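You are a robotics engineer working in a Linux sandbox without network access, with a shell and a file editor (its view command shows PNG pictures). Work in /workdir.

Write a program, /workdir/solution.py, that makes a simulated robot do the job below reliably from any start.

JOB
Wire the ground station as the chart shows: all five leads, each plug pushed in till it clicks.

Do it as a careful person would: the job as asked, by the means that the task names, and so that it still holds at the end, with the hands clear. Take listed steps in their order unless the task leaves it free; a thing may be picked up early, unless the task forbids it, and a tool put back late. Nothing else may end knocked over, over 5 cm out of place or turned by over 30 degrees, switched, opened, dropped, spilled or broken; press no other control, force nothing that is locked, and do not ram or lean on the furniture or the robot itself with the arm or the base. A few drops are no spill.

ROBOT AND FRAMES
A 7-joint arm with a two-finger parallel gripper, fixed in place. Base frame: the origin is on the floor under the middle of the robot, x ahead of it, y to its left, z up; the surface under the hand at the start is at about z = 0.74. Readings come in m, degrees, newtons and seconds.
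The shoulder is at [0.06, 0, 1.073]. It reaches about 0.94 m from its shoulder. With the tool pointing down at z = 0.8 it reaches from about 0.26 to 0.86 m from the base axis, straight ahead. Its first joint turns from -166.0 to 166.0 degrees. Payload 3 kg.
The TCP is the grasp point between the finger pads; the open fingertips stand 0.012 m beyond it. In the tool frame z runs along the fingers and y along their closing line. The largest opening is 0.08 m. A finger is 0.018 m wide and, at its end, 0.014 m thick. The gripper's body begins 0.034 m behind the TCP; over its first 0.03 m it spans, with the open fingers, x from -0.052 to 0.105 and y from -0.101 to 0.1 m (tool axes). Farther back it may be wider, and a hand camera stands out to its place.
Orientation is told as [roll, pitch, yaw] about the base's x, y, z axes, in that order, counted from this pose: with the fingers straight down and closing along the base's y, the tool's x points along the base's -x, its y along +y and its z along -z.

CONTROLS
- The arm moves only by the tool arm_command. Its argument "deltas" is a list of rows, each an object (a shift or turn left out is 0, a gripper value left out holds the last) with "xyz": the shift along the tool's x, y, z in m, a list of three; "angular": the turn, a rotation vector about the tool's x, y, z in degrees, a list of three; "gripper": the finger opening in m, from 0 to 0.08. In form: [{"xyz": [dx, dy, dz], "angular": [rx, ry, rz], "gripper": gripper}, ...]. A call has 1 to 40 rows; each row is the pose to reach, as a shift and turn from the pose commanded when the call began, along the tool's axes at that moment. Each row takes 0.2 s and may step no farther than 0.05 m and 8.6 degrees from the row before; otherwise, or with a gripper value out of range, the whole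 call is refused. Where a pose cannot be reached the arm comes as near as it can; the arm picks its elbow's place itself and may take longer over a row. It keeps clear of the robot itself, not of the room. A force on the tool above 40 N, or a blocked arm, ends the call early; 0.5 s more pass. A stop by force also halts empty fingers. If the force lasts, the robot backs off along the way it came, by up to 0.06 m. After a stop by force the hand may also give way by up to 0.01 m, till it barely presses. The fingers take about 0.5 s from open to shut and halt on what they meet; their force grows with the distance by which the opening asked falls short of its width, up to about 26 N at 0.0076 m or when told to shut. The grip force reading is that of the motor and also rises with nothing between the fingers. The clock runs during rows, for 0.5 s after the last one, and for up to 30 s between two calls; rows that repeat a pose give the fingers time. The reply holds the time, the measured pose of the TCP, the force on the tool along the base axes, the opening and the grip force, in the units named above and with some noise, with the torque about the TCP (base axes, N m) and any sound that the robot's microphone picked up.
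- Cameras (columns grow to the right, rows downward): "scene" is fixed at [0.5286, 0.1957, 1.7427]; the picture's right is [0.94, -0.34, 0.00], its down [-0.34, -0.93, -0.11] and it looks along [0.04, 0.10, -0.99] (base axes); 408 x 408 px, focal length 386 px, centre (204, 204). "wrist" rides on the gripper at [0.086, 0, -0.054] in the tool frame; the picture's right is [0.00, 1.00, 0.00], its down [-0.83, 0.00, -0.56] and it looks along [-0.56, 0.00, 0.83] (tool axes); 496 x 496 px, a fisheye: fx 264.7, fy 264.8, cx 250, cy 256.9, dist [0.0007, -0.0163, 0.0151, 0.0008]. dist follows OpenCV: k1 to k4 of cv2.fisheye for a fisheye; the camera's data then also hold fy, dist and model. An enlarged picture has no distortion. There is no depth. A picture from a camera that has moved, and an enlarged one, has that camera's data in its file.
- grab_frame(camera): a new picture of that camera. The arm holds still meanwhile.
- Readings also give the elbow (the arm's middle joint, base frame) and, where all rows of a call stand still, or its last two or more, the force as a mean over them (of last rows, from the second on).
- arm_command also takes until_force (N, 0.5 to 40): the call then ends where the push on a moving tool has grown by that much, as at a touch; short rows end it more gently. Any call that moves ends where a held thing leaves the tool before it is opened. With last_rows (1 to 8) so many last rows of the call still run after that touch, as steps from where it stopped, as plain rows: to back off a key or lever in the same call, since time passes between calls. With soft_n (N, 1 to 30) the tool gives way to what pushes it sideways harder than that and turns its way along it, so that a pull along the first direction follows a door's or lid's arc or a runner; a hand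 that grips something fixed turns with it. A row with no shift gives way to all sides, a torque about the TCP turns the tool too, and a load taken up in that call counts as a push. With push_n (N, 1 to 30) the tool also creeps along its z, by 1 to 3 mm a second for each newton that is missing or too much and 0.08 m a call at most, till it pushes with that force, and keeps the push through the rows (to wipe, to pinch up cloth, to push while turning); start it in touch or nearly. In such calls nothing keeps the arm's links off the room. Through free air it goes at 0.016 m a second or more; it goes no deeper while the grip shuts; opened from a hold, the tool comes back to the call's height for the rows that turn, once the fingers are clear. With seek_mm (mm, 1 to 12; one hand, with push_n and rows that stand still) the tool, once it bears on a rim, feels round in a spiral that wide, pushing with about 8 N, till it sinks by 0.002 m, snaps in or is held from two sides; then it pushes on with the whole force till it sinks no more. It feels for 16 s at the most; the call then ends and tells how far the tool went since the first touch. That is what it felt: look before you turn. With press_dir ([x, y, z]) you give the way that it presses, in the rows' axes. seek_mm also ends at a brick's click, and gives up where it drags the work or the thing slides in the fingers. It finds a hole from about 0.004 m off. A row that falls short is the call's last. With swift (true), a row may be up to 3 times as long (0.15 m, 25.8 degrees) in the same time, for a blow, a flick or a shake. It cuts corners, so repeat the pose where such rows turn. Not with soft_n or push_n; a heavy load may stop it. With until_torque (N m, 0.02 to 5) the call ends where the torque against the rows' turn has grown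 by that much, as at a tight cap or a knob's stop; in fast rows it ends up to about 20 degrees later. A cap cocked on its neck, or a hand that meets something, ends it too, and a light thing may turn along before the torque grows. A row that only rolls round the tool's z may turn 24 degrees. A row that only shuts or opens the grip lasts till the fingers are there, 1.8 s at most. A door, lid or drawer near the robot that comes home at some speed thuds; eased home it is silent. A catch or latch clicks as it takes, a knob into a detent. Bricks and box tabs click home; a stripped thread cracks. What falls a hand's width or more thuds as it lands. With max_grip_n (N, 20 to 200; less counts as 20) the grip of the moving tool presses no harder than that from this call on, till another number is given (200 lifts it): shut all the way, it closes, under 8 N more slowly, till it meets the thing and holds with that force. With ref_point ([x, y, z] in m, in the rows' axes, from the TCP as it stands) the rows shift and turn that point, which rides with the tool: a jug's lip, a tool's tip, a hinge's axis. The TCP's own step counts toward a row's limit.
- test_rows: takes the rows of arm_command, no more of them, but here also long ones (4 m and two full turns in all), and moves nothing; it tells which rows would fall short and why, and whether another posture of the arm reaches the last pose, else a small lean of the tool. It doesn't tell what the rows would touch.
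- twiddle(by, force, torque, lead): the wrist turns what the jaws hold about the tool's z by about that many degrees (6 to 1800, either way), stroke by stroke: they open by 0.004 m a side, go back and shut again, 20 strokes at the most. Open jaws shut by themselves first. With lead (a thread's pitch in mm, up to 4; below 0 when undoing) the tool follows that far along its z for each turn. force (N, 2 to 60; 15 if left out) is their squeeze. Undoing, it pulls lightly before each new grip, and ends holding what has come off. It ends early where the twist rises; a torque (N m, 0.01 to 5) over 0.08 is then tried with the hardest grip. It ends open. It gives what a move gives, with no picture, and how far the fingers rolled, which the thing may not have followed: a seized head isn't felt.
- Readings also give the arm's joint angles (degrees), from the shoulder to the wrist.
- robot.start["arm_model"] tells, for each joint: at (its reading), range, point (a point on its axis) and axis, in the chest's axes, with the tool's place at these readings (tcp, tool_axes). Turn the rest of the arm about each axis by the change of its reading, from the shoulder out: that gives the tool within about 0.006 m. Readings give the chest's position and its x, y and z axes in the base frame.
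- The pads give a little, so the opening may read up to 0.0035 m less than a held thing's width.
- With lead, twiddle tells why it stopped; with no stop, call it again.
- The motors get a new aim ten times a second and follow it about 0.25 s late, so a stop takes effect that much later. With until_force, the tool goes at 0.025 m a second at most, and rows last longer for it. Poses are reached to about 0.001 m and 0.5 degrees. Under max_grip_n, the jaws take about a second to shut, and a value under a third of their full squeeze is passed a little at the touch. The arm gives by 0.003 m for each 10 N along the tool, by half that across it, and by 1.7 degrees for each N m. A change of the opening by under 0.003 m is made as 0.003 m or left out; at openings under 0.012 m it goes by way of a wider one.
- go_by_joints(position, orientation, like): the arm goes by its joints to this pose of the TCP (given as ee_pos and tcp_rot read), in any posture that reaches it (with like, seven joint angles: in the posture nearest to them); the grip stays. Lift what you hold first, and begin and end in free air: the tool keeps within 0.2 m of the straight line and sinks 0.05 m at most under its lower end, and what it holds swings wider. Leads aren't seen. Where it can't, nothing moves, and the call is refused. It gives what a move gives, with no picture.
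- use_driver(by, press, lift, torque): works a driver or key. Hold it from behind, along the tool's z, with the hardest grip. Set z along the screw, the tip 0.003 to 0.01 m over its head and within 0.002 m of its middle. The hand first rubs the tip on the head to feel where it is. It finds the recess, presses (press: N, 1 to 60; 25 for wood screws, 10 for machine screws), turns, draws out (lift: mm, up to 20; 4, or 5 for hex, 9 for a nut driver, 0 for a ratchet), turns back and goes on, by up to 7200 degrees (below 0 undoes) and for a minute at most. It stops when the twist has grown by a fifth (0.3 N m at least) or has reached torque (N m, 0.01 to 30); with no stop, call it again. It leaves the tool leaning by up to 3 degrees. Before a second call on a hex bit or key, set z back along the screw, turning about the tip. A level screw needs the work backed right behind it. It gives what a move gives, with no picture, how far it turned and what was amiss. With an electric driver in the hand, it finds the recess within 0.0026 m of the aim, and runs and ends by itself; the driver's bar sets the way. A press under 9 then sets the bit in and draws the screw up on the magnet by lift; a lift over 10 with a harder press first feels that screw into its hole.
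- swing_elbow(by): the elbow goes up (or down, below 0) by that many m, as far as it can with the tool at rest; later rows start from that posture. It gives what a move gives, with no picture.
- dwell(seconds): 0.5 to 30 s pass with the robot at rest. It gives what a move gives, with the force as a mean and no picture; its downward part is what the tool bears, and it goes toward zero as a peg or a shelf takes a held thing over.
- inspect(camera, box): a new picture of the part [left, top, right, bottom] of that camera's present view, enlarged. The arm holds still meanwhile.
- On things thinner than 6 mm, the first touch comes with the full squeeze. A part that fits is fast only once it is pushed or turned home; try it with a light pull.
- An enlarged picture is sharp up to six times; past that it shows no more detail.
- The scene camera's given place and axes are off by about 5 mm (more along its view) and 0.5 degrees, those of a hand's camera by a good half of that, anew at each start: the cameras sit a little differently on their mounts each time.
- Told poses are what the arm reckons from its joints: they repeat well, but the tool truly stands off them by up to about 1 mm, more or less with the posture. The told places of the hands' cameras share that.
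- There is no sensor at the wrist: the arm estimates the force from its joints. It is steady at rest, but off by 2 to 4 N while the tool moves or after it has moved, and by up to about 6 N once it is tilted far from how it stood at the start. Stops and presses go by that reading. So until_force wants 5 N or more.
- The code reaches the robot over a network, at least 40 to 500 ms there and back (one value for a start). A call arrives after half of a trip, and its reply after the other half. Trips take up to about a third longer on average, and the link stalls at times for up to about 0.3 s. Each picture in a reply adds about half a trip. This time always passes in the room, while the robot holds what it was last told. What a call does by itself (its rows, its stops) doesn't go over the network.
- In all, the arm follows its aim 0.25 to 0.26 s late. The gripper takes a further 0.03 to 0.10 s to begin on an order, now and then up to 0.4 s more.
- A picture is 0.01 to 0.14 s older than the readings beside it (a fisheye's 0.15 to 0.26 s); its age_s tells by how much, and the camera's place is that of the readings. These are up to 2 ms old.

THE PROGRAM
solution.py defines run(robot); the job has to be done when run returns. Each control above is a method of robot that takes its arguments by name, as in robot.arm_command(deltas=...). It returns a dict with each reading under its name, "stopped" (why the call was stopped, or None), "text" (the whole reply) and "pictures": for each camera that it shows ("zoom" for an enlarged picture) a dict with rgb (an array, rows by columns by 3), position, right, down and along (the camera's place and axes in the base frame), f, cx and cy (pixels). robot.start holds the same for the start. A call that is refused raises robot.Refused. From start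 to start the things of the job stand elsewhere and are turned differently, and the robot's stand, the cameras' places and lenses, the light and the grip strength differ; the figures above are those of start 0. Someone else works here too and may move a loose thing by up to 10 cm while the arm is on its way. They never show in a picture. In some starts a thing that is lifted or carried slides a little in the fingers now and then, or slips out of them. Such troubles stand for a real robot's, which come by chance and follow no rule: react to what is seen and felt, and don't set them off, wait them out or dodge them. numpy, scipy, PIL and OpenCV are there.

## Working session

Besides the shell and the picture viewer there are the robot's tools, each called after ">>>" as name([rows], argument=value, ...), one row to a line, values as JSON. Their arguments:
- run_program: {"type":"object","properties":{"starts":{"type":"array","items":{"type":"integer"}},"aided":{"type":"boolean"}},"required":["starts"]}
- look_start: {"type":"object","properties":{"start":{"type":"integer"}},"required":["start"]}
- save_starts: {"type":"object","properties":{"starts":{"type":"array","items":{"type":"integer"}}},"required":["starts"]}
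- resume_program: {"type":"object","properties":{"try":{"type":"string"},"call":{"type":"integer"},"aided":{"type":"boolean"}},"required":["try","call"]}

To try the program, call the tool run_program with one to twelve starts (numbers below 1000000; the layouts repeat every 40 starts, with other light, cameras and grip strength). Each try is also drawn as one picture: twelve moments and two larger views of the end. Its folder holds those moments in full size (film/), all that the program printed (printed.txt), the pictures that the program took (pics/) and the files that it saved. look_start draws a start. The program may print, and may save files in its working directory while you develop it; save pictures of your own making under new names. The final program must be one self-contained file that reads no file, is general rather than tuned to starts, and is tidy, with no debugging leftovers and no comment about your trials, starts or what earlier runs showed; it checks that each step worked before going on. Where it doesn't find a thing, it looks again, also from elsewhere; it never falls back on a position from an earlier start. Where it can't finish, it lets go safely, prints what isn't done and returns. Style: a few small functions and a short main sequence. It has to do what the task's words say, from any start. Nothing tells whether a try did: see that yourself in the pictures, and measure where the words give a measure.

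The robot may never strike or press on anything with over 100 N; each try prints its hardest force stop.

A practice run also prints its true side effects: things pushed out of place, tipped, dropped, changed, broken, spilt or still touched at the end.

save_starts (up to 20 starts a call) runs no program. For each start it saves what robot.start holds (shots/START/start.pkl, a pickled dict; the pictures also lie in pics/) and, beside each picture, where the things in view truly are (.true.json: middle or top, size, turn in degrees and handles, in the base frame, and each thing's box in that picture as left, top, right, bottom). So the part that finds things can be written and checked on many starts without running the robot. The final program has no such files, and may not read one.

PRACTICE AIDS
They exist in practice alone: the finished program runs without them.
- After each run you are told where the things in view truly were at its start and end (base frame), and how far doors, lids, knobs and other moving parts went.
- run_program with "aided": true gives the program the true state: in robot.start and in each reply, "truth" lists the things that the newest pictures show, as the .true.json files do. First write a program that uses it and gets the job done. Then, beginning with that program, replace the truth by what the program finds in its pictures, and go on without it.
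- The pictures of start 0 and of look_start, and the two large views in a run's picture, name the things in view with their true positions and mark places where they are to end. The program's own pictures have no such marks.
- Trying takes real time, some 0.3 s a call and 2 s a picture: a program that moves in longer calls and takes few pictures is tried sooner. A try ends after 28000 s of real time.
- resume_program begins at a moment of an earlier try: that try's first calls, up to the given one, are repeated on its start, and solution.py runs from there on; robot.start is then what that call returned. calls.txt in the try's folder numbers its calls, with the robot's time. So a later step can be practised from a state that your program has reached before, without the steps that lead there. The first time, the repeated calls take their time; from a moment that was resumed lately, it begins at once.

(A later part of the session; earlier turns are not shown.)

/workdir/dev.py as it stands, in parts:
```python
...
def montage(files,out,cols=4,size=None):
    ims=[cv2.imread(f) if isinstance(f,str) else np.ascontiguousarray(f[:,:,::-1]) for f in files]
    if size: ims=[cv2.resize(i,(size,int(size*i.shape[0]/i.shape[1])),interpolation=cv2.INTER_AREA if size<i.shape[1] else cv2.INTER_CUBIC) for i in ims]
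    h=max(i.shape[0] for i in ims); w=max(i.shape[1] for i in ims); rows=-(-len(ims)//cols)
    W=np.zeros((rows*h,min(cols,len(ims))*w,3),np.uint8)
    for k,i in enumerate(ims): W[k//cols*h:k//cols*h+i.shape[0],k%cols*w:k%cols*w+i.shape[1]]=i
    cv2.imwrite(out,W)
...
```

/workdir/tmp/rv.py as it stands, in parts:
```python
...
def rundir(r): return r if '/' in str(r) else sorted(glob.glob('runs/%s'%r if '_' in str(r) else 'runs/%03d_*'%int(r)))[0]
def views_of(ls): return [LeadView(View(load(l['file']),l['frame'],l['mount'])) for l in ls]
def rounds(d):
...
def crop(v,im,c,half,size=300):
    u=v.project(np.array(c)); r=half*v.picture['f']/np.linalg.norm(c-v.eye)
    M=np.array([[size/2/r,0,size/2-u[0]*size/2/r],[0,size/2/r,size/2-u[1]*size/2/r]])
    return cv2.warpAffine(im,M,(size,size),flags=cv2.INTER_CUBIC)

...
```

>>> run_program(starts=[493,501,507,508,510,489,533,541,547,548,550,519])

```text
start 493: the program ran to its end; ended at 712 s after 440 calls; force stops 0; side effects: none; picture: runs/068_start493/film.png
truly, at the start (base frame, m): yellow lead middle [0.346, 0.408, 0.744]; yellow lead plug middle [0.362, 0.505, 0.745], turned -24.0 degrees; yellow lead plug middle [0.406, 0.488, 0.745], turned -24.0 degrees; red lead middle [0.342, 0.369, 0.743]; red lead plug middle [0.437, 0.437, 0.746], turned -65.0 degrees; red lead plug middle [0.457, 0.393, 0.745], turned -65.0 degrees; white lead middle [0.457, 0.271, 0.742]; white lead plug middle [0.497, 0.364, 0.744], turned -36.0 degrees; white lead plug middle [0.535, 0.335, 0.744], turned -36.0 degrees; blue lead middle [0.544, 0.214, 0.742]; blue lead plug middle [0.586, 0.324, 0.745], turned -33.0 degrees; blue lead plug middle [0.627, 0.298, 0.745], turned -33.0 degrees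; black lead middle [0.623, 0.145, 0.742]; black lead plug middle [0.656, 0.237, 0.745], turned -34.0 degrees; black lead plug middle [0.696, 0.211, 0.745], turned -34.0 degrees
truly, at the end (base frame, m): yellow lead middle [0.383, 0.48, 0.763]; yellow lead plug middle [0.415, 0.581, 0.776], turned -45.0 degrees; yellow lead plug middle [0.485, 0.511, 0.776], turned -45.0 degrees; red lead middle [0.441, 0.405, 0.757]; red lead plug middle [0.445, 0.547, 0.775], turned -45.0 degrees; red lead plug middle [0.586, 0.406, 0.776], turned -45.0 degrees; white lead middle [0.503, 0.36, 0.76]; white lead plug middle [0.517, 0.477, 0.776], turned -44.0 degrees; white lead plug middle [0.619, 0.374, 0.776], turned -45.0 degrees; blue lead middle [0.555, 0.295, 0.757]; blue lead plug middle [0.548, 0.443, 0.776], turned -44.0 degrees; blue lead plug middle [0.694, 0.298, 0.776], turned -45.0 degrees; black lead middle [0.623, 0.242, 0.762]; black lead plug middle [0.651, 0.341, 0.776], turned -45.0 degrees; black lead plug middle [0.731, 0.261, 0.776], turned -45.0 degrees; wiring chart middle [0.707, 0.59, 0.888], turned -49.0 degrees
hooks {('red', 'yellow')}
   !! short 54 [-0.0001 -0.0089 -0.0011]
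   !! short 355 [ 0.0003 -0.0089 -0.0053]
r9 n329 2 yel (103,-77,7) h-28 s1.17 c0.2 p-5 a-3 | dz 0.6 F0 gap -1.2 | own 0.81 oth 0.00 sag 0.00 dep -14.6 sag 0.00 dep -11.6 pus 2.1 OK
10 of 10 plugs have clicked home.
rounds 14 cal 35 0.17 outs [1.2, 1.5, 1.5, 0.6, 0.9, 1.5, 0.5, 1.0, 1.3, 1.8] real 1131

start 501: the program ran to its end; ended at 800 s after 463 calls; force stops 0; side effects: none; picture: runs/068_start501/film.png
truly, at the start (base frame, m): yellow lead middle [0.35, 0.441, 0.744]; yellow lead plug middle [0.422, 0.522, 0.745], turned -50.0 degrees; yellow lead plug middle [0.436, 0.47, 0.745], turned -51.0 degrees; red lead middle [0.358, 0.375, 0.743]; red lead plug middle [0.454, 0.418, 0.746], turned -87.0 degrees; red lead plug middle [0.484, 0.385, 0.745], turned -75.0 degrees; white lead middle [0.482, 0.255, 0.742]; white lead plug middle [0.539, 0.34, 0.744], turned -47.0 degrees; white lead plug middle [0.571, 0.305, 0.744], turned -47.0 degrees; blue lead middle [0.506, 0.178, 0.742]; blue lead plug middle [0.595, 0.255, 0.745], turned -61.0 degrees; blue lead plug middle [0.618, 0.213, 0.745], turned -61.0 degrees; black lead middle [0.621, 0.08, 0.742]; black lead plug middle [0.674, 0.162, 0.745], turned -46.0 degrees; black lead plug middle [0.707, 0.127, 0.745], turned -46.0 degrees
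truly, at the end (base frame, m): yellow lead middle [0.419, 0.444, 0.762]; yellow lead plug middle [0.45, 0.546, 0.776], turned -45.0 degrees; yellow lead plug middle [0.521, 0.476, 0.776], turned -45.0 degrees; red lead middle [0.477, 0.368, 0.758]; red lead plug middle [0.48, 0.511, 0.775], turned -45.0 degrees; red lead plug middle [0.621, 0.371, 0.776], turned -45.0 degrees; white lead middle [0.538, 0.325, 0.758]; white lead plug middle [0.552, 0.442, 0.776], turned -45.0 degrees; white lead plug middle [0.654, 0.338, 0.775], turned -45.0 degrees; blue lead middle [0.585, 0.263, 0.757]; blue lead plug middle [0.583, 0.408, 0.776], turned -45.0 degrees; blue lead plug middle [0.729, 0.262, 0.776], turned -45.0 degrees; black lead middle [0.662, 0.2, 0.763]; black lead plug middle [0.686, 0.306, 0.776], turned -45.0 degrees; black lead plug middle [0.766, 0.226, 0.776], turned -45.0 degrees; lithium cell middle [0.99, -0.021, 0.779], turned 135.0 degrees
hooks {('red', 'yellow')}
r4 n163 1 red (92,-99,7) h-42 s1.28 c0.2 a-3 | dz -0.2 F4 gap -1.4 | own 0.92 oth 0.00 sag 0.00 dep -8.1 sag 0.00 dep -7.5 pus -2.1 OK
r9 n340 7 bla (394,-39,6) h13 s0.86 c6.8 CABLE a-60 | dz 0.5 F1 gap -1.8 | park (420,-99) --
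10 of 10 plugs have clicked home.
rounds 15 cal 35 0.12 outs [0.9, 1.0, 0.5, 0.9, 0.5, 0.8, 0.6, 1.0, 0.5, 0.8] real 1218

start 507: the program ran to its end; ended at 930 s after 631 calls; force stops 0; side effects: none; picture: runs/068_start507/film.png
truly, at the start (base frame, m): yellow lead middle [0.395, 0.391, 0.742]; yellow lead plug middle [0.414, 0.489, 0.745], turned -25.0 degrees; yellow lead plug middle [0.457, 0.469, 0.745], turned -25.0 degrees; red lead middle [0.418, 0.419, 0.746]; red lead plug middle [0.525, 0.465, 0.745], turned -79.0 degrees; red lead plug middle [0.533, 0.418, 0.745], turned -80.0 degrees; white lead middle [0.543, 0.308, 0.742]; white lead plug middle [0.601, 0.393, 0.744], turned -47.0 degrees; white lead plug middle [0.633, 0.357, 0.744], turned -47.0 degrees; blue lead middle [0.618, 0.224, 0.743]; blue lead plug middle [0.664, 0.332, 0.745], turned -35.0 degrees; blue lead plug middle [0.703, 0.304, 0.746], turned -37.0 degrees; black lead middle [0.664, 0.203, 0.744]; black lead plug middle [0.741, 0.264, 0.745], turned -65.0 degrees; black lead plug middle [0.761, 0.221, 0.745], turned -65.0 degrees
truly, at the end (base frame, m): yellow lead middle [0.454, 0.481, 0.759]; yellow lead plug middle [0.485, 0.582, 0.776], turned -45.0 degrees; yellow lead plug middle [0.556, 0.511, 0.776], turned -45.0 degrees; red lead middle [0.512, 0.403, 0.76]; red lead plug middle [0.516, 0.547, 0.775], turned -45.0 degrees; red lead plug middle [0.656, 0.406, 0.776], turned -45.0 degrees; white lead middle [0.571, 0.364, 0.758]; white lead plug middle [0.587, 0.477, 0.776], turned -44.0 degrees; white lead plug middle [0.689, 0.374, 0.775], turned -45.0 degrees; blue lead middle [0.62, 0.298, 0.758]; blue lead plug middle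 [0.619, 0.443, 0.776], turned -45.0 degrees; blue lead plug middle [0.764, 0.298, 0.776], turned -46.0 degrees; black lead middle [0.694, 0.24, 0.762]; black lead plug middle [0.721, 0.341, 0.776], turned -45.0 degrees; black lead plug middle [0.801, 0.261, 0.776], turned -45.0 degrees; lithium cell middle [1.025, 0.014, 0.779], turned 135.0 degrees
hooks {('blue', 'black')}
r3 n128 4 blu (303,-61,6) h10 s0.89 c3.2 a-3 e(24,-16,14) | dz 0.6 F0 gap -0.9 | bac 27.0 own 0.97 oth 0.01 sag 1.5 pus -7.9 sag 0.69 pus -8.4 sag 0.97 pus -7.8 sag 1.01 pus -6.7 sag 1.00 pus -4.6 sag 1.5 pus -10.2 sag 1.07 pus -6.7 park (340,-59) --
r5 n258 9 bla (447,-77,5) h-33 s1.05 c0.4 a-3 l3 | dz 0.0 F1 gap -1.1 | own 0.97 oth 0.00 sag 0.00 dep -8.3 sag 0.00 dep -6.3 pus 4.6 OK
r6 n300 7 bla (385,-31,8) h-14 s0.73 c8.0 CABLE a-40 z20 e(-8,13,13) | dz -0.2 F1 gap -4.0 MISS | --
r8 n356 5 red (149,-96,7) h-29 s1.05 c2.1 p4 a-3 e(-7,-12,4) | dz 0.1 F-2 gap -1.5 | bac 23.1 own 0.93 oth 0.00 sag 0.00 dep -9.2 sag 0.00 dep -7.1 pus 3.7 OK
r10 n434 2 yel (85,-81,6) h-40 s1.23 c0.4 a-3 l3 | dz 0.6 F-1 gap -1.5 | own 0.44 oth 0.43 park (100,-79) --
r12 n492 7 bla (380,-23,8) h-4 s0.79 c8.4 CABLE p-8 a-102 m8 z29 | dz 0.1 F-0 gap -1.6 | park (350,-59) lif 1.00 --
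10 of 10 plugs have clicked home.
rounds 19 cal 35 0.19 outs [0.9, 1.2, 1.8, 1.0, 1.4, 1.2, 0.9, 1.5, 0.9, 1.8] real 1507

start 508: the program ran to its end; ended at 940 s after 639 calls; force stops 0; side effects: none; picture: runs/068_start508/film.png
truly, at the start (base frame, m): yellow lead middle [0.597, 0.06, 0.742]; yellow lead plug middle [0.694, 0.084, 0.745], turned -90.0 degrees; yellow lead plug middle [0.694, 0.035, 0.745], turned -90.0 degrees; red lead middle [0.646, -0.012, 0.742]; red lead plug middle [0.76, 0.016, 0.745], turned -88.0 degrees; red lead plug middle [0.762, -0.032, 0.745], turned -88.0 degrees; white lead middle [0.579, -0.035, 0.743]; white lead plug middle [0.679, -0.016, 0.744], turned -93.0 degrees; white lead plug middle [0.676, -0.064, 0.744], turned -93.0 degrees; blue lead middle [0.639, -0.257, 0.744]; blue lead plug middle [0.744, -0.203, 0.745], turned -75.0 degrees; blue lead plug middle [0.754, -0.25, 0.745], turned -76.0 degrees; black lead middle [0.637, -0.32, 0.744]; black lead plug middle [0.733, -0.308, 0.745], turned -95.0 degrees; black lead plug middle [0.73, -0.352, 0.745], turned -95.0 degrees
truly, at the end (base frame, m): yellow lead middle [0.711, 0.069, 0.761]; yellow lead plug middle [0.804, 0.118, 0.776], turned -90.0 degrees; yellow lead plug middle [0.804, 0.018, 0.776], turned -90.0 degrees; red lead middle [0.698, -0.027, 0.758]; red lead plug middle [0.801, 0.072, 0.776], turned -90.0 degrees; red lead plug middle [0.801, -0.127, 0.776], turned -89.0 degrees; white lead middle [0.71, -0.099, 0.761]; white lead plug middle [0.803, -0.028, 0.776], turned -90.0 degrees; white lead plug middle [0.802, -0.173, 0.776], turned -90.0 degrees; blue lead middle [0.699, -0.176, 0.759]; blue lead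 plug middle [0.801, -0.074, 0.775], turned -90.0 degrees; blue lead plug middle [0.801, -0.28, 0.776], turned -91.0 degrees; black lead middle [0.711, -0.28, 0.759]; black lead plug middle [0.801, -0.219, 0.775], turned -90.0 degrees; black lead plug middle [0.801, -0.332, 0.776], turned -90.0 degrees; wiring chart middle [1.101, -0.11, 0.888], turned -105.0 degrees
hooks {('black', 'blue')}
   !! short 134 [ 0.0012 -0.0106 -0.0072]
r1 n70 7 bla (405,-49,5) h0 s1.20 c0.8 p3 a-3 l6 | dz -0.4 F2 gap -1.1 | own 0.94 oth 0.02 sag 0.90 dep -7.6 pus -5.5 sag 1.3 dep -9.3 sag 1.6 dep -8.3 sag 2.0 dep -6.9 pus -5.5 sag 3.1 dep -7.9 sag 3.1 dep -7.6 pus 0.39 park (410,-69) --
r4 n219 0 yel (34,-124,5) h0 s1.29 c0.2 a-3 | dz 0.1 F1 gap -1.4 | own 0.76 oth 0.00 sag 1.3 dep -13.2 sag 0.90 dep -13.4 sag 1.5 dep -13.2 sag 1.3 dep -13.2 sag 1.9 dep -13.4 sag 1.4 dep -13.2 sag 1.5 dep -10.6 pus -8.4 park (19,-119) --
   !! call 438 stopped in row 1: the held thing left the tool; the commanded pose is now the measured one [-1.4, -2.0, -0.3]
r9 n432 7 bla (398,-53,7) h1 s1.07 c5.2 p12 a-1 l3 z18 e(0,13,0) fla 17.2 gap 9.6 f 1.4 fla 15.8 gap 9.6 f 14.3 fla 15.6 gap 9.6 f 14.0 | dz -1.9 F1 gap -1.4 | park (420,-69) --
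r11 n496 8 blu (354,-48,5) h35 s0.93 c6.4 CABLE p4 a-50 m-4 | dz -0.3 F2 gap -1.7 | park (389,-69) --
10 of 10 plugs have clicked home.
rounds 18 cal 35 0.23 outs [0.2, 0.5, 0.8, 0.9, 0.5, 0.9, 0.9, 0.5, 0.2, 1.8] real 1514

start 510: the program ran to its end; ended at 760 s after 497 calls; force stops 0; side effects: none; picture: runs/068_start510/film.png
truly, at the start (base frame, m): yellow lead middle [0.257, 0.412, 0.742]; yellow lead plug middle [0.303, 0.5, 0.745], turned -42.0 degrees; yellow lead plug middle [0.339, 0.468, 0.745], turned -42.0 degrees; red lead middle [0.353, 0.407, 0.743]; red lead plug middle [0.379, 0.521, 0.745], turned -24.0 degrees; red lead plug middle [0.422, 0.503, 0.745], turned -25.0 degrees; white lead middle [0.38, 0.402, 0.743]; white lead plug middle [0.455, 0.469, 0.745], turned -61.0 degrees; white lead plug middle [0.478, 0.429, 0.744], turned -61.0 degrees; blue lead middle [0.504, 0.219, 0.743]; blue lead plug middle [0.502, 0.336, 0.745], turned -12.0 degrees; blue lead plug middle [0.549, 0.327, 0.745], turned -10.0 degrees; black lead middle [0.503, 0.188, 0.745]; black lead plug middle [0.554, 0.273, 0.746], turned -45.0 degrees; black lead plug middle [0.596, 0.226, 0.745], turned -56.0 degrees
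truly, at the end (base frame, m): yellow lead middle [0.312, 0.552, 0.76]; yellow lead plug middle [0.344, 0.652, 0.776], turned -45.0 degrees; yellow lead plug middle [0.415, 0.582, 0.776], turned -45.0 degrees; red lead middle [0.371, 0.474, 0.758]; red lead plug middle [0.374, 0.617, 0.776], turned -45.0 degrees; red lead plug middle [0.515, 0.477, 0.776], turned -45.0 degrees; white lead middle [0.432, 0.432, 0.759]; white lead plug middle [0.446, 0.548, 0.776], turned -44.0 degrees; white lead plug middle [0.548, 0.445, 0.775], turned -45.0 degrees; blue lead middle [0.477, 0.37, 0.76]; blue lead plug middle [0.477, 0.514, 0.776], turned -45.0 degrees; blue lead plug middle [0.623, 0.368, 0.777], turned -46.0 degrees; black lead middle [0.557, 0.307, 0.76]; black lead plug middle [0.58, 0.412, 0.776], turned -45.0 degrees; black lead plug middle [0.66, 0.332, 0.776], turned -45.0 degrees; wiring chart middle [0.681, 0.705, 0.888], turned -32.0 degrees
hooks {('black', 'blue'), ('white', 'red')}
r1 n71 6 whi (251,-73,6) h-19 s1.06 c0.9 a0 m-10 | dz -0.1 F-1 gap -0.9 | own 0.88 oth 0.00 sag 0.00 pus -9.3 sag 0.00 pus -10.2 sag 0.00 pus -1.03 OK
   !! short 177 [-0.0005 -0.0092 -0.0008]
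r4 n192 9 bla (479,-135,5) h-13 s1.12 c0.2 a-3 | dz -0.0 F-2 gap -1.4 | own 0.94 oth 0.00 sag 6.0 park (480,-119) --
r6 n251 2 yel (128,-138,6) h-71 s1.26 c0.2 a-3 | dz 0.2 F-0 gap -1.2 | own 0.67 oth 0.00 sag 0.00 dep -9.3 pus -3.5 sag 0.00 dep -8.7 pus -3.6 OK
10 of 10 plugs have clicked home.
rounds 15 cal 34 0.11 outs [0.8, 1.0, 0.8, 0.9, 0.6, 0.5, 0.8, 0.2, 0.5, 0.7] real 1222

start 489: the program ran to its end; ended at 951 s after 646 calls; force stops 1, the hardest at 40 N; side effects: none; picture: runs/068_start489/film.png
truly, at the start (base frame, m): yellow lead middle [0.226, 0.471, 0.742]; yellow lead plug middle [0.292, 0.546, 0.745], turned -55.0 degrees; yellow lead plug middle [0.32, 0.507, 0.745], turned -55.0 degrees; red lead middle [0.277, 0.384, 0.742]; red lead plug middle [0.349, 0.477, 0.745], turned -49.0 degrees; red lead plug middle [0.38, 0.441, 0.745], turned -50.0 degrees; white lead middle [0.349, 0.347, 0.742]; white lead plug middle [0.421, 0.419, 0.744], turned -59.0 degrees; white lead plug middle [0.446, 0.377, 0.744], turned -59.0 degrees; blue lead middle [0.517, 0.188, 0.744]; blue lead plug middle [0.511, 0.307, 0.745], turned -6.0 degrees; blue lead plug middle [0.556, 0.296, 0.745], turned -12.0 degrees; black lead middle [0.499, 0.189, 0.745]; black lead plug middle [0.575, 0.246, 0.746], turned -66.0 degrees; black lead plug middle [0.601, 0.197, 0.746], turned -77.0 degrees
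truly, at the end (base frame, m): yellow lead middle [0.313, 0.481, 0.759]; yellow lead plug middle [0.344, 0.582, 0.776], turned -45.0 degrees; yellow lead plug middle [0.415, 0.511, 0.776], turned -45.0 degrees; red lead middle [0.371, 0.403, 0.759]; red lead plug middle [0.374, 0.547, 0.776], turned -45.0 degrees; red lead plug middle [0.515, 0.406, 0.775], turned -45.0 degrees; white lead middle [0.432, 0.361, 0.759]; white lead plug middle [0.446, 0.477, 0.776], turned -45.0 degrees; white lead plug middle [0.548, 0.374, 0.776], turned -45.0 degrees; blue lead middle [0.478, 0.303, 0.757]; blue lead plug middle [0.477, 0.443, 0.776], turned -45.0 degrees; blue lead plug middle [0.623, 0.297, 0.776], turned -45.0 degrees; black lead middle [0.572, 0.28, 0.782]; black lead plug middle [0.66, 0.261, 0.776], turned 135.0 degrees; black lead plug middle [0.58, 0.341, 0.776], turned -89.0 degrees; wiring chart middle [0.712, 0.602, 0.888], turned -59.0 degrees
   !! short 309 [ 0.0004 -0.0098  0.0001]
r9 n324 7 bla (400,-82,5) h-51 s1.06 c4.6 a-7 m10 e(1,-29,13) | dz -0.1 F0 gap -11.0 MISS | --
r10 n345 7 bla (379,-54,5) h-35 s0.86 c6.5 p3 a-3 m20 l3 e(-28,7,13) | dz 0.4 F2 gap -11.0 MISS | --
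r11 n367 7 bla (405,-68,5) h-45 s0.81 c12.5 a-3 m20 e(10,-28,13) | dz -0.3 F1 gap -11.0 MISS | --
   nothing to take; plugs [('black', array([387., -31.,   5.]), 0.8)]
r13 n400 7 bla (387,-30,5) h-31 s0.74 c14.2 CABLE a-70 m8 z17 | dz 0.2 F-0 gap -0.6 | park (439,-79) --
r14 n423 7 bla (450,-56,5) h-72 s0.99 c11.4 CABLE p-4 a-89 m24 z26 e(-19,-17,0) | dz 0.5 F0 gap -0.6 | park (339,-109) --
r15 n446 7 bla (437,-54,6) h-73 s1.09 c14.1 CABLE a-94 m4 l6 z21 e(-24,-9,0) | dz 0.1 F-0 gap -1.8 | park (470,-119) lif 1.00 --
   !! call 484 stopped in row 2: the force on the tool passed its limit at 40 N (the readings are from after the stop); the commanded pose is now the measured one [2.2, -1.1, 0.0]
r16 n471 7 bla (364,-138,6) h82 s0.68 c5.3 p10 a-2 m-10 fla 12.2 gap 9.3 f 15.5 | dz -0.5 F2 gap -8.2 MISS | --
r17 n497 7 bla (370,-138,4) h85 s0.66 c8.0 CABLE a-58 m60 z32 | dz 0.6 F1 gap -0.9 | park (400,-149) --
r18 n521 7 bla (443,-64,10) h-52 s0.97 c6.7 p-23 a-1 m32 fla 12.5 gap 10.2 f 0.80 | dz -0.2 F0 gap -1.1 | bac 18.5 own 0.93 oth 0.02 sag 0.00 dep -7.7 sag 0.00 dep -6.4 pus 2.9 OK
10 of 10 plugs have clicked home.
rounds 23 cal 34 0.16 outs [1.2, 1.2, 1.8, 0.5, 0.5, 1.2, 0.5, 1.0, 0.8, 0.6] real 1601

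start 533: the program ran to its end; ended at 856 s after 520 calls; force stops 0; side effects: none; picture: runs/068_start533/film.png
truly, at the start (base frame, m): yellow lead middle [0.346, 0.408, 0.744]; yellow lead plug middle [0.362, 0.505, 0.745], turned -24.0 degrees; yellow lead plug middle [0.406, 0.488, 0.745], turned -24.0 degrees; red lead middle [0.342, 0.369, 0.743]; red lead plug middle [0.437, 0.437, 0.746], turned -65.0 degrees; red lead plug middle [0.457, 0.393, 0.745], turned -65.0 degrees; white lead middle [0.457, 0.271, 0.742]; white lead plug middle [0.497, 0.364, 0.744], turned -36.0 degrees; white lead plug middle [0.535, 0.335, 0.744], turned -36.0 degrees; blue lead middle [0.544, 0.214, 0.742]; blue lead plug middle [0.586, 0.324, 0.745], turned -33.0 degrees; blue lead plug middle [0.627, 0.298, 0.745], turned -33.0 degrees; black lead middle [0.623, 0.145, 0.742]; black lead plug middle [0.656, 0.237, 0.745], turned -34.0 degrees; black lead plug middle [0.696, 0.211, 0.745], turned -34.0 degrees
truly, at the end (base frame, m): yellow lead middle [0.383, 0.48, 0.763]; yellow lead plug middle [0.415, 0.582, 0.776], turned -45.0 degrees; yellow lead plug middle [0.485, 0.511, 0.776], turned -45.0 degrees; red lead middle [0.441, 0.405, 0.757]; red lead plug middle [0.445, 0.547, 0.776], turned -45.0 degrees; red lead plug middle [0.586, 0.406, 0.776], turned -45.0 degrees; white lead middle [0.503, 0.36, 0.759]; white lead plug middle [0.517, 0.477, 0.776], turned -44.0 degrees; white lead plug middle [0.619, 0.374, 0.775], turned -46.0 degrees; blue lead middle [0.553, 0.296, 0.757]; blue lead plug middle [0.548, 0.443, 0.776], turned -45.0 degrees; blue lead plug middle [0.693, 0.298, 0.776], turned -46.0 degrees; black lead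 middle [0.624, 0.24, 0.762]; black lead plug middle [0.651, 0.341, 0.776], turned -45.0 degrees; black lead plug middle [0.731, 0.261, 0.776], turned -45.0 degrees; wiring chart middle [0.707, 0.59, 0.888], turned -49.0 degrees
hooks {('red', 'yellow')}
r3 n135 8 blu (345,-59,6) h-25 s0.98 c3.5 a0 m10 e(28,-8,13) | dz 3.6 F6 gap -0.9 | bac 29.4 own 0.97 oth 0.01 sag 0.00 pus -8.5 sag 0.00 pus -6.5 sag 0.00 pus -8.9 sag 0.00 pus -7.5 sag 0.00 pus -6.6 sag 0.00 pus -9.3 sag 0.00 pus -9.6 park (390,-69) --
   !! short 450 [-0.0003 -0.01   -0.0044]
r10 n422 2 yel (102,-73,8) h-24 s1.18 c0.2 p-7 a-4 | dz 0.5 F0 gap -1.1 | own 0.84 oth 0.00 sag 0.00 dep -13.8 sag 0.00 dep -10.5 pus 1.00 OK
10 of 10 plugs have clicked home.
rounds 15 cal 35 0.14 outs [0.5, 0.5, 0.8, 0.6, 0.5, 0.5, 0.5, 0.1, 0.6, 1.2] real 1420

start 541: the program ran to its end; ended at 947 s after 526 calls; force stops 1, the hardest at 40 N; side effects: none; picture: runs/068_start541/film.png
truly, at the start (base frame, m): yellow lead middle [0.35, 0.441, 0.744]; yellow lead plug middle [0.422, 0.522, 0.745], turned -50.0 degrees; yellow lead plug middle [0.436, 0.47, 0.745], turned -51.0 degrees; red lead middle [0.358, 0.375, 0.743]; red lead plug middle [0.454, 0.418, 0.746], turned -87.0 degrees; red lead plug middle [0.484, 0.385, 0.745], turned -75.0 degrees; white lead middle [0.482, 0.255, 0.742]; white lead plug middle [0.539, 0.34, 0.744], turned -47.0 degrees; white lead plug middle [0.571, 0.305, 0.744], turned -47.0 degrees; blue lead middle [0.506, 0.178, 0.742]; blue lead plug middle [0.595, 0.255, 0.745], turned -61.0 degrees; blue lead plug middle [0.618, 0.213, 0.745], turned -61.0 degrees; black lead middle [0.621, 0.08, 0.742]; black lead plug middle [0.674, 0.162, 0.745],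 turned -46.0 degrees; black lead plug middle [0.707, 0.127, 0.745], turned -46.0 degrees
truly, at the end (base frame, m): yellow lead middle [0.418, 0.445, 0.761]; yellow lead plug middle [0.45, 0.546, 0.776], turned -45.0 degrees; yellow lead plug middle [0.521, 0.475, 0.776], turned -45.0 degrees; red lead middle [0.478, 0.367, 0.756]; red lead plug middle [0.48, 0.511, 0.775], turned -46.0 degrees; red lead plug middle [0.621, 0.37, 0.775], turned -45.0 degrees; white lead middle [0.538, 0.326, 0.76]; white lead plug middle [0.552, 0.442, 0.776], turned -45.0 degrees; white lead plug middle [0.654, 0.339, 0.776], turned -45.0 degrees; blue lead middle [0.584, 0.263, 0.759]; blue lead plug middle [0.583, 0.408, 0.776], turned -45.0 degrees; blue lead plug middle [0.729, 0.262, 0.776], turned -46.0 degrees; black lead middle [0.662, 0.201, 0.762]; black lead plug middle [0.686, 0.305, 0.776], turned -45.0 degrees; black lead plug middle [0.766, 0.226, 0.776], turned -45.0 degrees; lithium cell middle [0.99, -0.021, 0.779], turned 135.0 degrees
hooks {('red', 'yellow')}
   !! call 45 stopped in row 2: the force on the tool passed its limit at 40 N (the readings are from after the stop); the commanded pose is now the measured one [1.6, -0.1, 0.6]
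r2 n105 4 blu (307,-114,5) h-15 s0.92 c0.7 a-3 | dz 0.4 F0 gap -0.6 | own 0.98 oth 0.01 sag 9.0 park (300,-149) --
   !! short 151 [ 0.0003 -0.0096 -0.0016]
r6 n232 2 yel (67,-39,7) h9 s1.22 c8.0 CABLE p-4 a-89 m-16 z23 | dz 0.2 F2 gap -0.9 | park (50,-59) --
r7 n253 2 yel (101,-45,8) h-19 s1.17 c1.2 p-5 a-3 m10 l6 | dz 0.0 F1 gap -0.8 | own 0.83 oth 0.00 sag 0.00 dep -15.4 sag 0.00 dep -11.6 pus -8.7 sag 0.00 dep -8.5 pus -0.88 OK
r11 n408 7 bla (390,-42,4) h15 s0.77 c6.8 CABLE a-60 m4 | dz 0.4 F5 gap -0.9 | park (420,-99) --
10 of 10 plugs have clicked home.
rounds 17 cal 35 0.18 outs [1.5, 2.3, 2.0, 0.5, 0.5, 2.0, 0.5, 1.0, 0.7, 0.5] real 1402

start 547: the program ran to its end; ended at 1022 s after 678 calls; force stops 0; side effects: none; picture: runs/068_start547/film.png
truly, at the start (base frame, m): yellow lead middle [0.395, 0.391, 0.742]; yellow lead plug middle [0.414, 0.489, 0.745], turned -25.0 degrees; yellow lead plug middle [0.457, 0.469, 0.745], turned -25.0 degrees; red lead middle [0.418, 0.419, 0.746]; red lead plug middle [0.525, 0.465, 0.745], turned -79.0 degrees; red lead plug middle [0.533, 0.418, 0.745], turned -80.0 degrees; white lead middle [0.543, 0.308, 0.742]; white lead plug middle [0.601, 0.393, 0.744], turned -47.0 degrees; white lead plug middle [0.633, 0.357, 0.744], turned -47.0 degrees; blue lead middle [0.618, 0.224, 0.743]; blue lead plug middle [0.664, 0.332, 0.745], turned -35.0 degrees; blue lead plug middle [0.703, 0.304, 0.746], turned -37.0 degrees; black lead middle [0.664, 0.203, 0.744]; black lead plug middle [0.741, 0.264, 0.745], turned -65.0 degrees; black lead plug middle [0.761, 0.221, 0.745], turned -65.0 degrees
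truly, at the end (base frame, m): yellow lead middle [0.449, 0.488, 0.768]; yellow lead plug middle [0.485, 0.582, 0.776], turned -45.0 degrees; yellow lead plug middle [0.556, 0.511, 0.776], turned -45.0 degrees; red lead middle [0.513, 0.403, 0.763]; red lead plug middle [0.516, 0.547, 0.776], turned -45.0 degrees; red lead plug middle [0.656, 0.406, 0.776], turned -45.0 degrees; white lead middle [0.571, 0.364, 0.758]; white lead plug middle [0.587, 0.477, 0.776], turned -45.0 degrees; white lead plug middle [0.689, 0.374, 0.775], turned -45.0 degrees; blue lead middle [0.619, 0.299, 0.757]; blue lead plug middle [0.619, 0.443, 0.776], turned -45.0 degrees; blue lead plug middle [0.764, 0.298, 0.776], turned -47.0 degrees; black lead middle [0.695, 0.238, 0.763]; black lead plug middle [0.721, 0.341, 0.776], turned -45.0 degrees; black lead plug middle [0.801, 0.261, 0.776], turned -45.0 degrees; wiring chart middle [0.862, 0.594, 0.888], turned -44.0 degrees
hooks {('blue', 'black')}
r4 n168 9 bla (447,-76,5) h-33 s1.22 c0.2 p4 a-2 | dz 0.1 F0 gap -1.4 | own 0.98 oth 0.00 sag 0.00 dep -8.0 sag 0.00 dep -10.3 sag 0.00 dep -9.3 sag 0.00 dep -8.7 sag 0.00 dep -6.3 pus -0.55 OK
r5 n232 7 bla (386,-26,7) h-13 s0.74 c8.0 CABLE p-7 a-41 z17 e(-8,13,13) | dz 0.6 F1 gap -4.0 MISS | --
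r9 n354 2 yel (85,-82,5) h-40 s1.24 c0.4 a-3 l3 | dz -0.2 F-1 gap -1.4 | own 0.56 oth 0.28 park (99,-79) --
r10 n376 2 yel (102,-73,5) h-40 s1.24 c0.6 a-3 m10 | dz -0.1 F-0 gap -1.4 | own 0.75 oth 0.00 sag 1.14 dep -11.9 sag 1.6 dep -11.5 pus 3.2 park (110,-99) --
r11 n420 2 yel (105,-68,7) h8 s1.20 c0.5 p7 a1 | dz -0.1 F-1 gap -1.4 | own 0.80 oth 0.00 sag 0.00 dep -15.0 sag 0.00 dep -15.3 sag 0.00 dep -15.1 sag 0.00 dep -15.3 sag 0.00 dep -15.2 sag 0.00 dep -15.1 sag 0.00 dep -15.3 park (129,-129) --
r13 n546 7 bla (382,-23,8) h-8 s0.75 c8.4 CABLE p-7 a-100 m20 z29 | dz -0.4 F-2 gap -1.8 | park (350,-59) lif 1.00 --
10 of 10 plugs have clicked home.
rounds 19 cal 35 0.16 outs [0.5, 1.0, 1.0, 0.5, 0.5, 1.2, 0.9, 1.0, 1.4, 1.0] real 1562

start 548: the program ran to its end; ended at 1250 s after 843 calls; force stops 1, the hardest at 40 N; side effects: none; picture: runs/068_start548/film.png
truly, at the start (base frame, m): yellow lead middle [0.597, 0.06, 0.742]; yellow lead plug middle [0.694, 0.084, 0.745], turned -90.0 degrees; yellow lead plug middle [0.694, 0.035, 0.745], turned -90.0 degrees; red lead middle [0.646, -0.012, 0.742]; red lead plug middle [0.76, 0.016, 0.745], turned -88.0 degrees; red lead plug middle [0.762, -0.032, 0.745], turned -88.0 degrees; white lead middle [0.579, -0.035, 0.743]; white lead plug middle [0.679, -0.016, 0.744], turned -93.0 degrees; white lead plug middle [0.676, -0.064, 0.744], turned -93.0 degrees; blue lead middle [0.639, -0.257, 0.744]; blue lead plug middle [0.744, -0.203, 0.745], turned -75.0 degrees; blue lead plug middle [0.754, -0.25, 0.745], turned -76.0 degrees; black lead middle [0.637, -0.32, 0.744]; black lead plug middle [0.733, -0.308, 0.745], turned -95.0 degrees; black lead plug middle [0.73, -0.352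, 0.745], turned -95.0 degrees
truly, at the end (base frame, m): yellow lead middle [0.711, 0.07, 0.759]; yellow lead plug middle [0.804, 0.118, 0.776], turned -90.0 degrees; yellow lead plug middle [0.804, 0.018, 0.776], turned -90.0 degrees; red lead middle [0.7, -0.019, 0.765]; red lead plug middle [0.801, 0.072, 0.775], turned -90.0 degrees; red lead plug middle [0.801, -0.127, 0.776], turned -91.0 degrees; white lead middle [0.71, -0.101, 0.762]; white lead plug middle [0.803, -0.028, 0.776], turned -89.0 degrees; white lead plug middle [0.802, -0.173, 0.776], turned -90.0 degrees; blue lead middle [0.699, -0.176, 0.757]; blue lead plug middle [0.801, -0.074, 0.775], turned -89.0 degrees; blue lead plug middle [0.801, -0.28, 0.776], turned -90.0 degrees; black lead middle [0.711, -0.278, 0.757]; black lead plug middle [0.801, -0.219, 0.775], turned -91.0 degrees; black lead plug middle [0.801, -0.332, 0.775], turned -90.0 degrees; lithium cell middle [0.785, -0.665, 0.779], turned 90.0 degrees
hooks {('black', 'blue')}
r2 n106 4 blu (322,-71,6) h19 s0.91 c2.3 a-3 e(-15,-5,13) | dz 0.1 F3 gap -0.9 | own 0.98 oth 0.00 sag 4.0 pus -7.5 sag 4.3 pus -6.5 sag 3.5 pus -6.9 sag 4.0 pus -5.9 sag 4.0 pus -6.8 sag 4.5 park (300,-79) --
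   !! short 296 [-0.0004 -0.0081 -0.0045]
r6 n278 5 red (153,-45,6) h-3 s1.23 c0.8 a-3 l6 | dz 0.4 F-1 gap -1.4 | own 0.93 oth 0.00 sag 3.3 dep -7.5 pus 2.9 park (150,-59) --
r7 n315 5 red (135,-46,7) h36 s1.10 c2.4 p12 a-1 m-20 l6 fla 13.5 gap 10.2 f 0.00 | dz -0.2 F1 gap -1.1 | own 0.94 oth 0.00 sag 0.00 dep -9.5 sag 0.00 dep -9.2 sag 0.00 dep -8.8 sag 0.00 dep -9.1 sag 0.00 dep -9.1 sag 0.00 dep -9.1 sag 0.00 dep -9.2 park (150,-69) --
r8 n405 6 whi (182,-137,7) h-10 s1.07 c0.2 p5 a-2 | dz 0.3 F1 gap -0.8 | own 0.86 oth 0.00 sag 8.3 park (199,-149) --
   !! call 441 stopped in row 5: the force on the tool passed its limit at 40 N (the readings are from after the stop); the commanded pose is now the measured one [-0.8, 0.7, 0.4]
   !! call 445 stopped in row 5: the held thing left the tool; the commanded pose is now the measured one [0.7, 0.2, 0.0]
r9 n431 5 red (147,-66,7) h19 s1.09 c0.2 p10 a-2 fla 12.4 gap 10.6 f 0.40 | dz -0.4 F0 gap -1.1 | own 0.89 oth 0.00 --
r12 n523 5 red (143,-53,8) h19 s0.88 c6.8 CABLE p12 a-49 m-52 | dz 0.8 F0 gap -1.4 | park (89,-59) --
   !! short 615 [-0.0004 -0.0088 -0.0068]
r13 n544 5 red (99,-56,6) h21 s1.20 c0.4 p8 a-2 l3 | dz 1.2 F1 gap -1.1 | own 0.92 oth 0.00 sag 0.08 dep -9.0 sag 0.79 dep -8.7 sag 1.3 dep -8.8 sag 1.3 dep -8.9 sag 1.16 dep -8.7 sag 1.16 dep -8.7 sag 1.6 dep -6.6 pus 2.2 park (130,-139) --
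r15 n671 0 yel (25,-122,6) h-43 s1.28 c6.6 CABLE a-49 | dz -0.1 F0 gap -1.4 | park (9,-109) --
10 of 10 plugs have clicked home.
rounds 22 cal 35 0.15 outs [0.8, 1.0, 1.0, 0.6, 1.0, 1.0, 0.5, 2.5, 0.7, 1.0] real 1912

start 550: the program ran to its end; ended at 727 s after 461 calls; force stops 0; side effects: none; picture: runs/068_start550/film.png
truly, at the start (base frame, m): yellow lead middle [0.257, 0.412, 0.742]; yellow lead plug middle [0.303, 0.5, 0.745], turned -42.0 degrees; yellow lead plug middle [0.339, 0.468, 0.745], turned -42.0 degrees; red lead middle [0.353, 0.407, 0.743]; red lead plug middle [0.379, 0.521, 0.745], turned -24.0 degrees; red lead plug middle [0.422, 0.503, 0.745], turned -25.0 degrees; white lead middle [0.38, 0.402, 0.743]; white lead plug middle [0.455, 0.469, 0.745], turned -61.0 degrees; white lead plug middle [0.478, 0.429, 0.744], turned -61.0 degrees; blue lead middle [0.504, 0.219, 0.743]; blue lead plug middle [0.502, 0.336, 0.745], turned -12.0 degrees; blue lead plug middle [0.549, 0.327, 0.745], turned -10.0 degrees; black lead middle [0.503, 0.188, 0.745]; black lead plug middle [0.554, 0.273, 0.746], turned -45.0 degrees; black lead plug middle [0.596, 0.226, 0.745], turned -56.0 degrees; lithium cell middle [0.884, 0.085, 0.779], turned 135.0 degrees
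truly, at the end (base frame, m): yellow lead middle [0.312, 0.551, 0.759]; yellow lead plug middle [0.344, 0.652, 0.776], turned -45.0 degrees; yellow lead plug middle [0.415, 0.582, 0.776], turned -45.0 degrees; red lead middle [0.371, 0.474, 0.758]; red lead plug middle [0.374, 0.617, 0.775], turned -45.0 degrees; red lead plug middle [0.515, 0.477, 0.776], turned -45.0 degrees; white lead middle [0.432, 0.432, 0.759]; white lead plug middle [0.446, 0.548, 0.776], turned -44.0 degrees; white lead plug middle [0.548, 0.445, 0.776], turned -45.0 degrees; blue lead middle [0.477, 0.37, 0.76]; blue lead plug middle [0.477, 0.514, 0.776], turned -45.0 degrees; blue lead plug middle [0.622, 0.368, 0.777], turned -46.0 degrees; black lead middle [0.557, 0.307, 0.759]; black lead plug middle [0.58, 0.412, 0.776], turned -46.0 degrees; black lead plug middle [0.66, 0.332, 0.776], turned -45.0 degrees; lithium cell middle [0.884, 0.085, 0.779], turned 135.0 degrees
hooks {('white', 'red'), ('black', 'blue')}
   !! short 153 [-0.0005 -0.0086 -0.0036]
r7 n267 8 blu (383,-63,7) h-19 s0.99 c0.2 p-4 a-3 | dz 0.5 F1 gap -0.6 | own 0.98 oth 0.01 sag 0.00 pus -2.1 sag 0.00 pus -4.4 sag 0.00 pus -11.5 sag 0.00 pus -9.4 sag 0.00 pus -1.01 OK
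10 of 10 plugs have clicked home.
rounds 14 cal 35 0.14 outs [1.0, 1.8, 1.8, 1.2, 0.5, 0.8, 0.5, 1.2, 1.4, 0.3] real 1195

start 519: the program ran to its end; ended at 877 s after 573 calls; force stops 1, the hardest at 40 N; side effects: none; picture: runs/068_start519/film.png
truly, at the start (base frame, m): yellow lead middle [0.372, 0.417, 0.747]; yellow lead plug middle [0.339, 0.521, 0.745], turned -8.0 degrees; yellow lead plug middle [0.474, 0.483, 0.747], turned -48.0 degrees; red lead middle [0.336, 0.433, 0.744]; red lead plug middle [0.448, 0.456, 0.745], turned -90.0 degrees; red lead plug middle [0.454, 0.423, 0.745], turned -83.0 degrees; white lead middle [0.487, 0.278, 0.742]; white lead plug middle [0.501, 0.378, 0.744], turned -19.0 degrees; white lead plug middle [0.545, 0.363, 0.744], turned -26.0 degrees; blue lead middle [0.531, 0.221, 0.743]; blue lead plug middle [0.614, 0.308, 0.745], turned -57.0 degrees; blue lead plug middle [0.635, 0.264, 0.745], turned -50.0 degrees; black lead middle [0.47, 0.175, 0.745]; black lead plug middle [0.495, 0.267, 0.746], turned -31.0 degrees; black lead plug middle [0.541, 0.246, 0.745], turned -33.0 degrees
truly, at the end (base frame, m): yellow lead middle [0.381, 0.483, 0.761]; yellow lead plug middle [0.415, 0.582, 0.776], turned -45.0 degrees; yellow lead plug middle [0.485, 0.511, 0.776], turned -44.0 degrees; red lead middle [0.441, 0.404, 0.758]; red lead plug middle [0.445, 0.547, 0.775], turned -46.0 degrees; red lead plug middle [0.586, 0.406, 0.775], turned -44.0 degrees; white lead middle [0.503, 0.361, 0.759]; white lead plug middle [0.517, 0.477, 0.776], turned -45.0 degrees; white lead plug middle [0.619, 0.374, 0.776], turned -45.0 degrees; blue lead middle [0.548, 0.299, 0.757];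 blue lead plug middle [0.548, 0.443, 0.776], turned -44.0 degrees; blue lead plug middle [0.693, 0.298, 0.776], turned -48.0 degrees; black lead middle [0.626, 0.236, 0.761]; black lead plug middle [0.651, 0.341, 0.776], turned -45.0 degrees; black lead plug middle [0.73, 0.261, 0.776], turned -45.0 degrees; wiring chart middle [0.787, 0.614, 0.888], turned -40.0 degrees
   !! call 49 stopped in row 4: the held thing left the tool; the commanded pose is now the measured one [-1.7, -0.5, -0.4]
r0 n38 0 yel (-10,-109,2) h36 s1.30 c0.2 p10 a-1 fla 12.7 gap 9.5 f 0.40 | dz -0.1 F0 gap -1.2 | own 0.76 oth 0.03 --
r5 n193 0 yel (-17,-115,6) h49 s1.28 c0.2 a-3 | dz 0.2 F1 gap -1.2 | own 0.86 oth 0.00 sag 0.00 dep -10.1 pus 6.2 park (10,-109) --
   !! call 370 stopped in row 4: the force on the tool passed its limit at 40 N (the readings are from after the stop); the commanded pose is now the measured one [-1.8, -1.3, 1.5]
r11 n396 7 bla (228,-148,8) h90 s0.87 c5.2 p-14 a-5 m10 z17 fla 16.7 gap 10.0 f 5.8 fla 17.0 gap 10.0 f 1.4 fla 16.5 gap 10.0 f 10.7 | dz -0.3 F5 gap -1.1 | bac 19.7 park (220,-129) --
r12 n425 7 bla (231,-135,7) h81 s1.08 c6.1 p-14 a-2 z17 e(-12,-9,11) fla 16.6 gap 10.5 f 4.5 fla 16.9 gap 10.5 f 1.6 fla 16.3 gap 10.5 f 10.9 | dz -0.4 F6 gap -1.1 | park (209,-119) --
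   !! short 476 [-0.0008 -0.0083 -0.0039]
10 of 10 plugs have clicked home.
rounds 18 cal 33 0.18 outs [1.0, 1.2, 1.0, 0.5, 0.5, 1.2, 0.5, 1.5, 2.1, 3.0] real 1590
```

View /workdir/runs/068_start489/film.png

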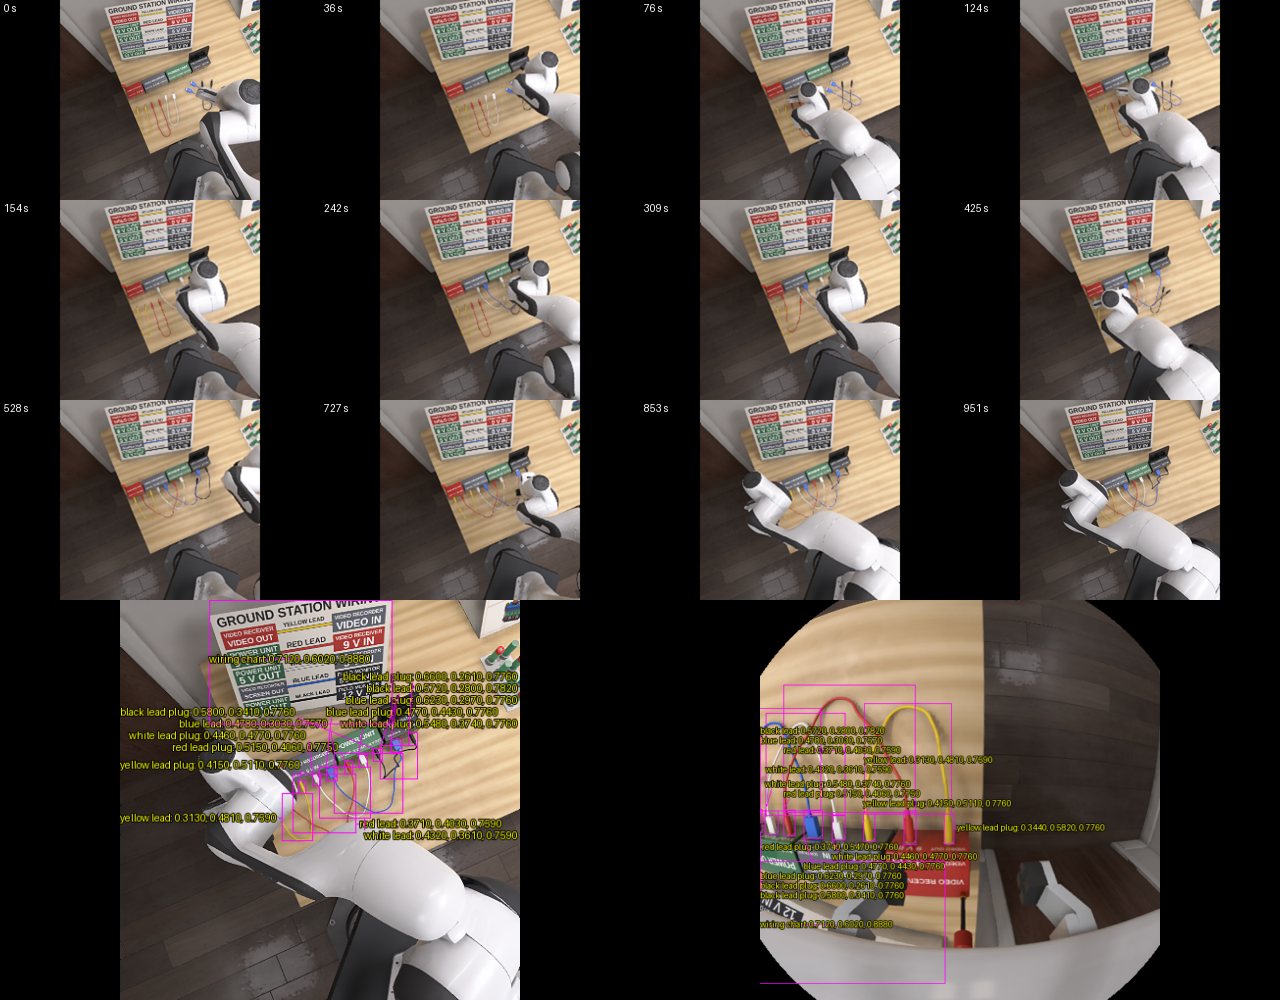

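```bash
cd /workdir && cat runs/068_start489/lines.txt | cut -c1-200; ls runs/068_start489/pics | tail -8
```

```text
r0 n38 3 whi (169,-70,4) h-13 s1.21 c0.2 a-3 | dz 0.0 F1 gap -0.9 | own 0.84 oth 0.00 sag 0.00 pus -0.46 OK
r1 n69 6 whi (217,-79,5) h-29 s1.18 c0.2 a-3 | dz -0.3 F0 gap -0.9 | own 0.88 oth 0.00 sag 0.00 pus 0.67 OK
r2 n100 4 blu (312,-88,6) h40 s0.95 c0.5 a-3 | dz -0.1 F0 gap -0.9 | own 0.99 oth 0.00 sag 0.00 pus -0.56 OK
r3 n131 8 blu (360,-39,6) h-1 s1.03 c0.8 a-3 l6 | dz -0.1 F2 gap -0.9 | own 0.96 oth 0.00 sag 0.00 pus 0.34 OK
r4 n163 1 red (77,-81,4) h-5 s1.29 c0.2 p3 a-3 | dz 0.3 F2 gap -1.1 | own 0.92 oth 0.00 sag 0.00 dep -7.1 pus 3.0 OK
r5 n195 5 red (135,-73,5) h-22 s1.15 c2.0 a-3 e(-5,-12,4) | dz 0.6 F1 gap -1.1 | bac 12.9 own 0.93 oth 0.00 sag 0.00 dep -6.9 pus 2.4 OK
r6 n228 0 yel (-12,-76,5) h-9 s1.29 c0.2 a-3 | dz 0.2 F2 gap -1.3 | own 0.79 oth 0.00 sag 0.00 dep -8.9 pus 2.7 OK
r7 n260 2 yel (59,-46,6) h-15 s1.14 c4.8 a-7 m10 l6 e(29,-2,13) | dz 2.5 F7 gap -1.3 | own 0.78 oth 0.01 sag 0.00 dep -9.6 pus 3.2 OK
r8 n292 9 bla (392,-115,5) h-35 s1.03 c0.6 a0 | dz 0.3 F-0 gap -1.1 | own 0.96 oth 0.00 sag 0.00 dep -7.3 pus 1.20 OK
r9 n324 7 bla (400,-82,5) h-51 s1.06 c4.6 a-7 m10 e(1,-29,13) | dz -0.1 F0 gap -11.0 MISS | --
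r10 n345 7 bla (379,-54,5) h-35 s0.86 c6.5 p3 a-3 m20 l3 e(-28,7,13) | dz 0.4 F2 gap -11.0 MISS | --
r11 n367 7 bla (405,-68,5) h-45 s0.81 c12.5 a-3 m20 e(10,-28,13) | dz -0.3 F1 gap -11.0 MISS | --
r13 n400 7 bla (387,-30,5) h-31 s0.74 c14.2 CABLE a-70 m8 z17 | dz 0.2 F-0 gap -0.6 | park (439,-79) --
r14 n423 7 bla (450,-56,5) h-72 s0.99 c11.4 CABLE p-4 a-89 m24 z26 e(-19,-17,0) | dz 0.5 F0 gap -0.6 | park (339,-109) --
r15 n446 7 bla (437,-54,6) h-73 s1.09 c14.1 CABLE a-94 m4 l6 z21 e(-24,-9,0) | dz 0.1 F-0 gap -1.8 | park (470,-119) lif 1.00 --
r16 n471 7 bla (364,-138,6) h82 s0.68 c5.3 p10 a-2 m-10 fla 12.2 gap 9.3 f 15.5 | dz -0.5 F2 gap -8.2 MISS | --
r17 n497 7 bla (370,-138,4) h85 s0.66 c8.0 CABLE a-58 m60 z32 | dz 0.6 F1 gap -0.9 | park (400,-149) --
r18 n521 7 bla (443,-64,10) h-52 s0.97 c6.7 p-23 a-1 m32 fla 12.5 gap 10.2 f 0.80 | dz -0.2 F0 gap -1.1 | bac 18.5 own 0.93 oth 0.02 sag 0.00 dep -7.7 sag 0.00 dep -6.4 pus 2.9 OK
r20 n577 PRESS 7 out 0.5 pus 2.0 OK
r20 n577 PRESS 5 out 1.2 pus 0.83 OK
r20 n577 PRESS 1 out 2.3 pus 2.3 OK
r20 n577 PRESS 9 out 3.0 pus 1.15 OK
r20 n577 PRESS 8 out 4.5 pus 3.0 OK
691_zoom.json
691_zoom.png
693_zoom.json
693_zoom.png
695_zoom.json
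695_zoom.png
697_zoom.json
697_zoom.png
```

```bash
cd /workdir && cat > tmp/t_end.py <<'E'
from rv import *
d=rundir(sys.argv[1]); V=views_of(rounds(d)[-1]['scan']); V.sort(key=lambda v:v.eye[0])
c=np.array([float(sys.argv[2]),-0.06,0.03])
montage([crop(v,v.picture['rgb'],c,0.11,480) for v in V[-3:]],'tmp/m.png',3)
E
./py tmp/t_end.py 068_start489 0.39
```

```text
(no output)
```

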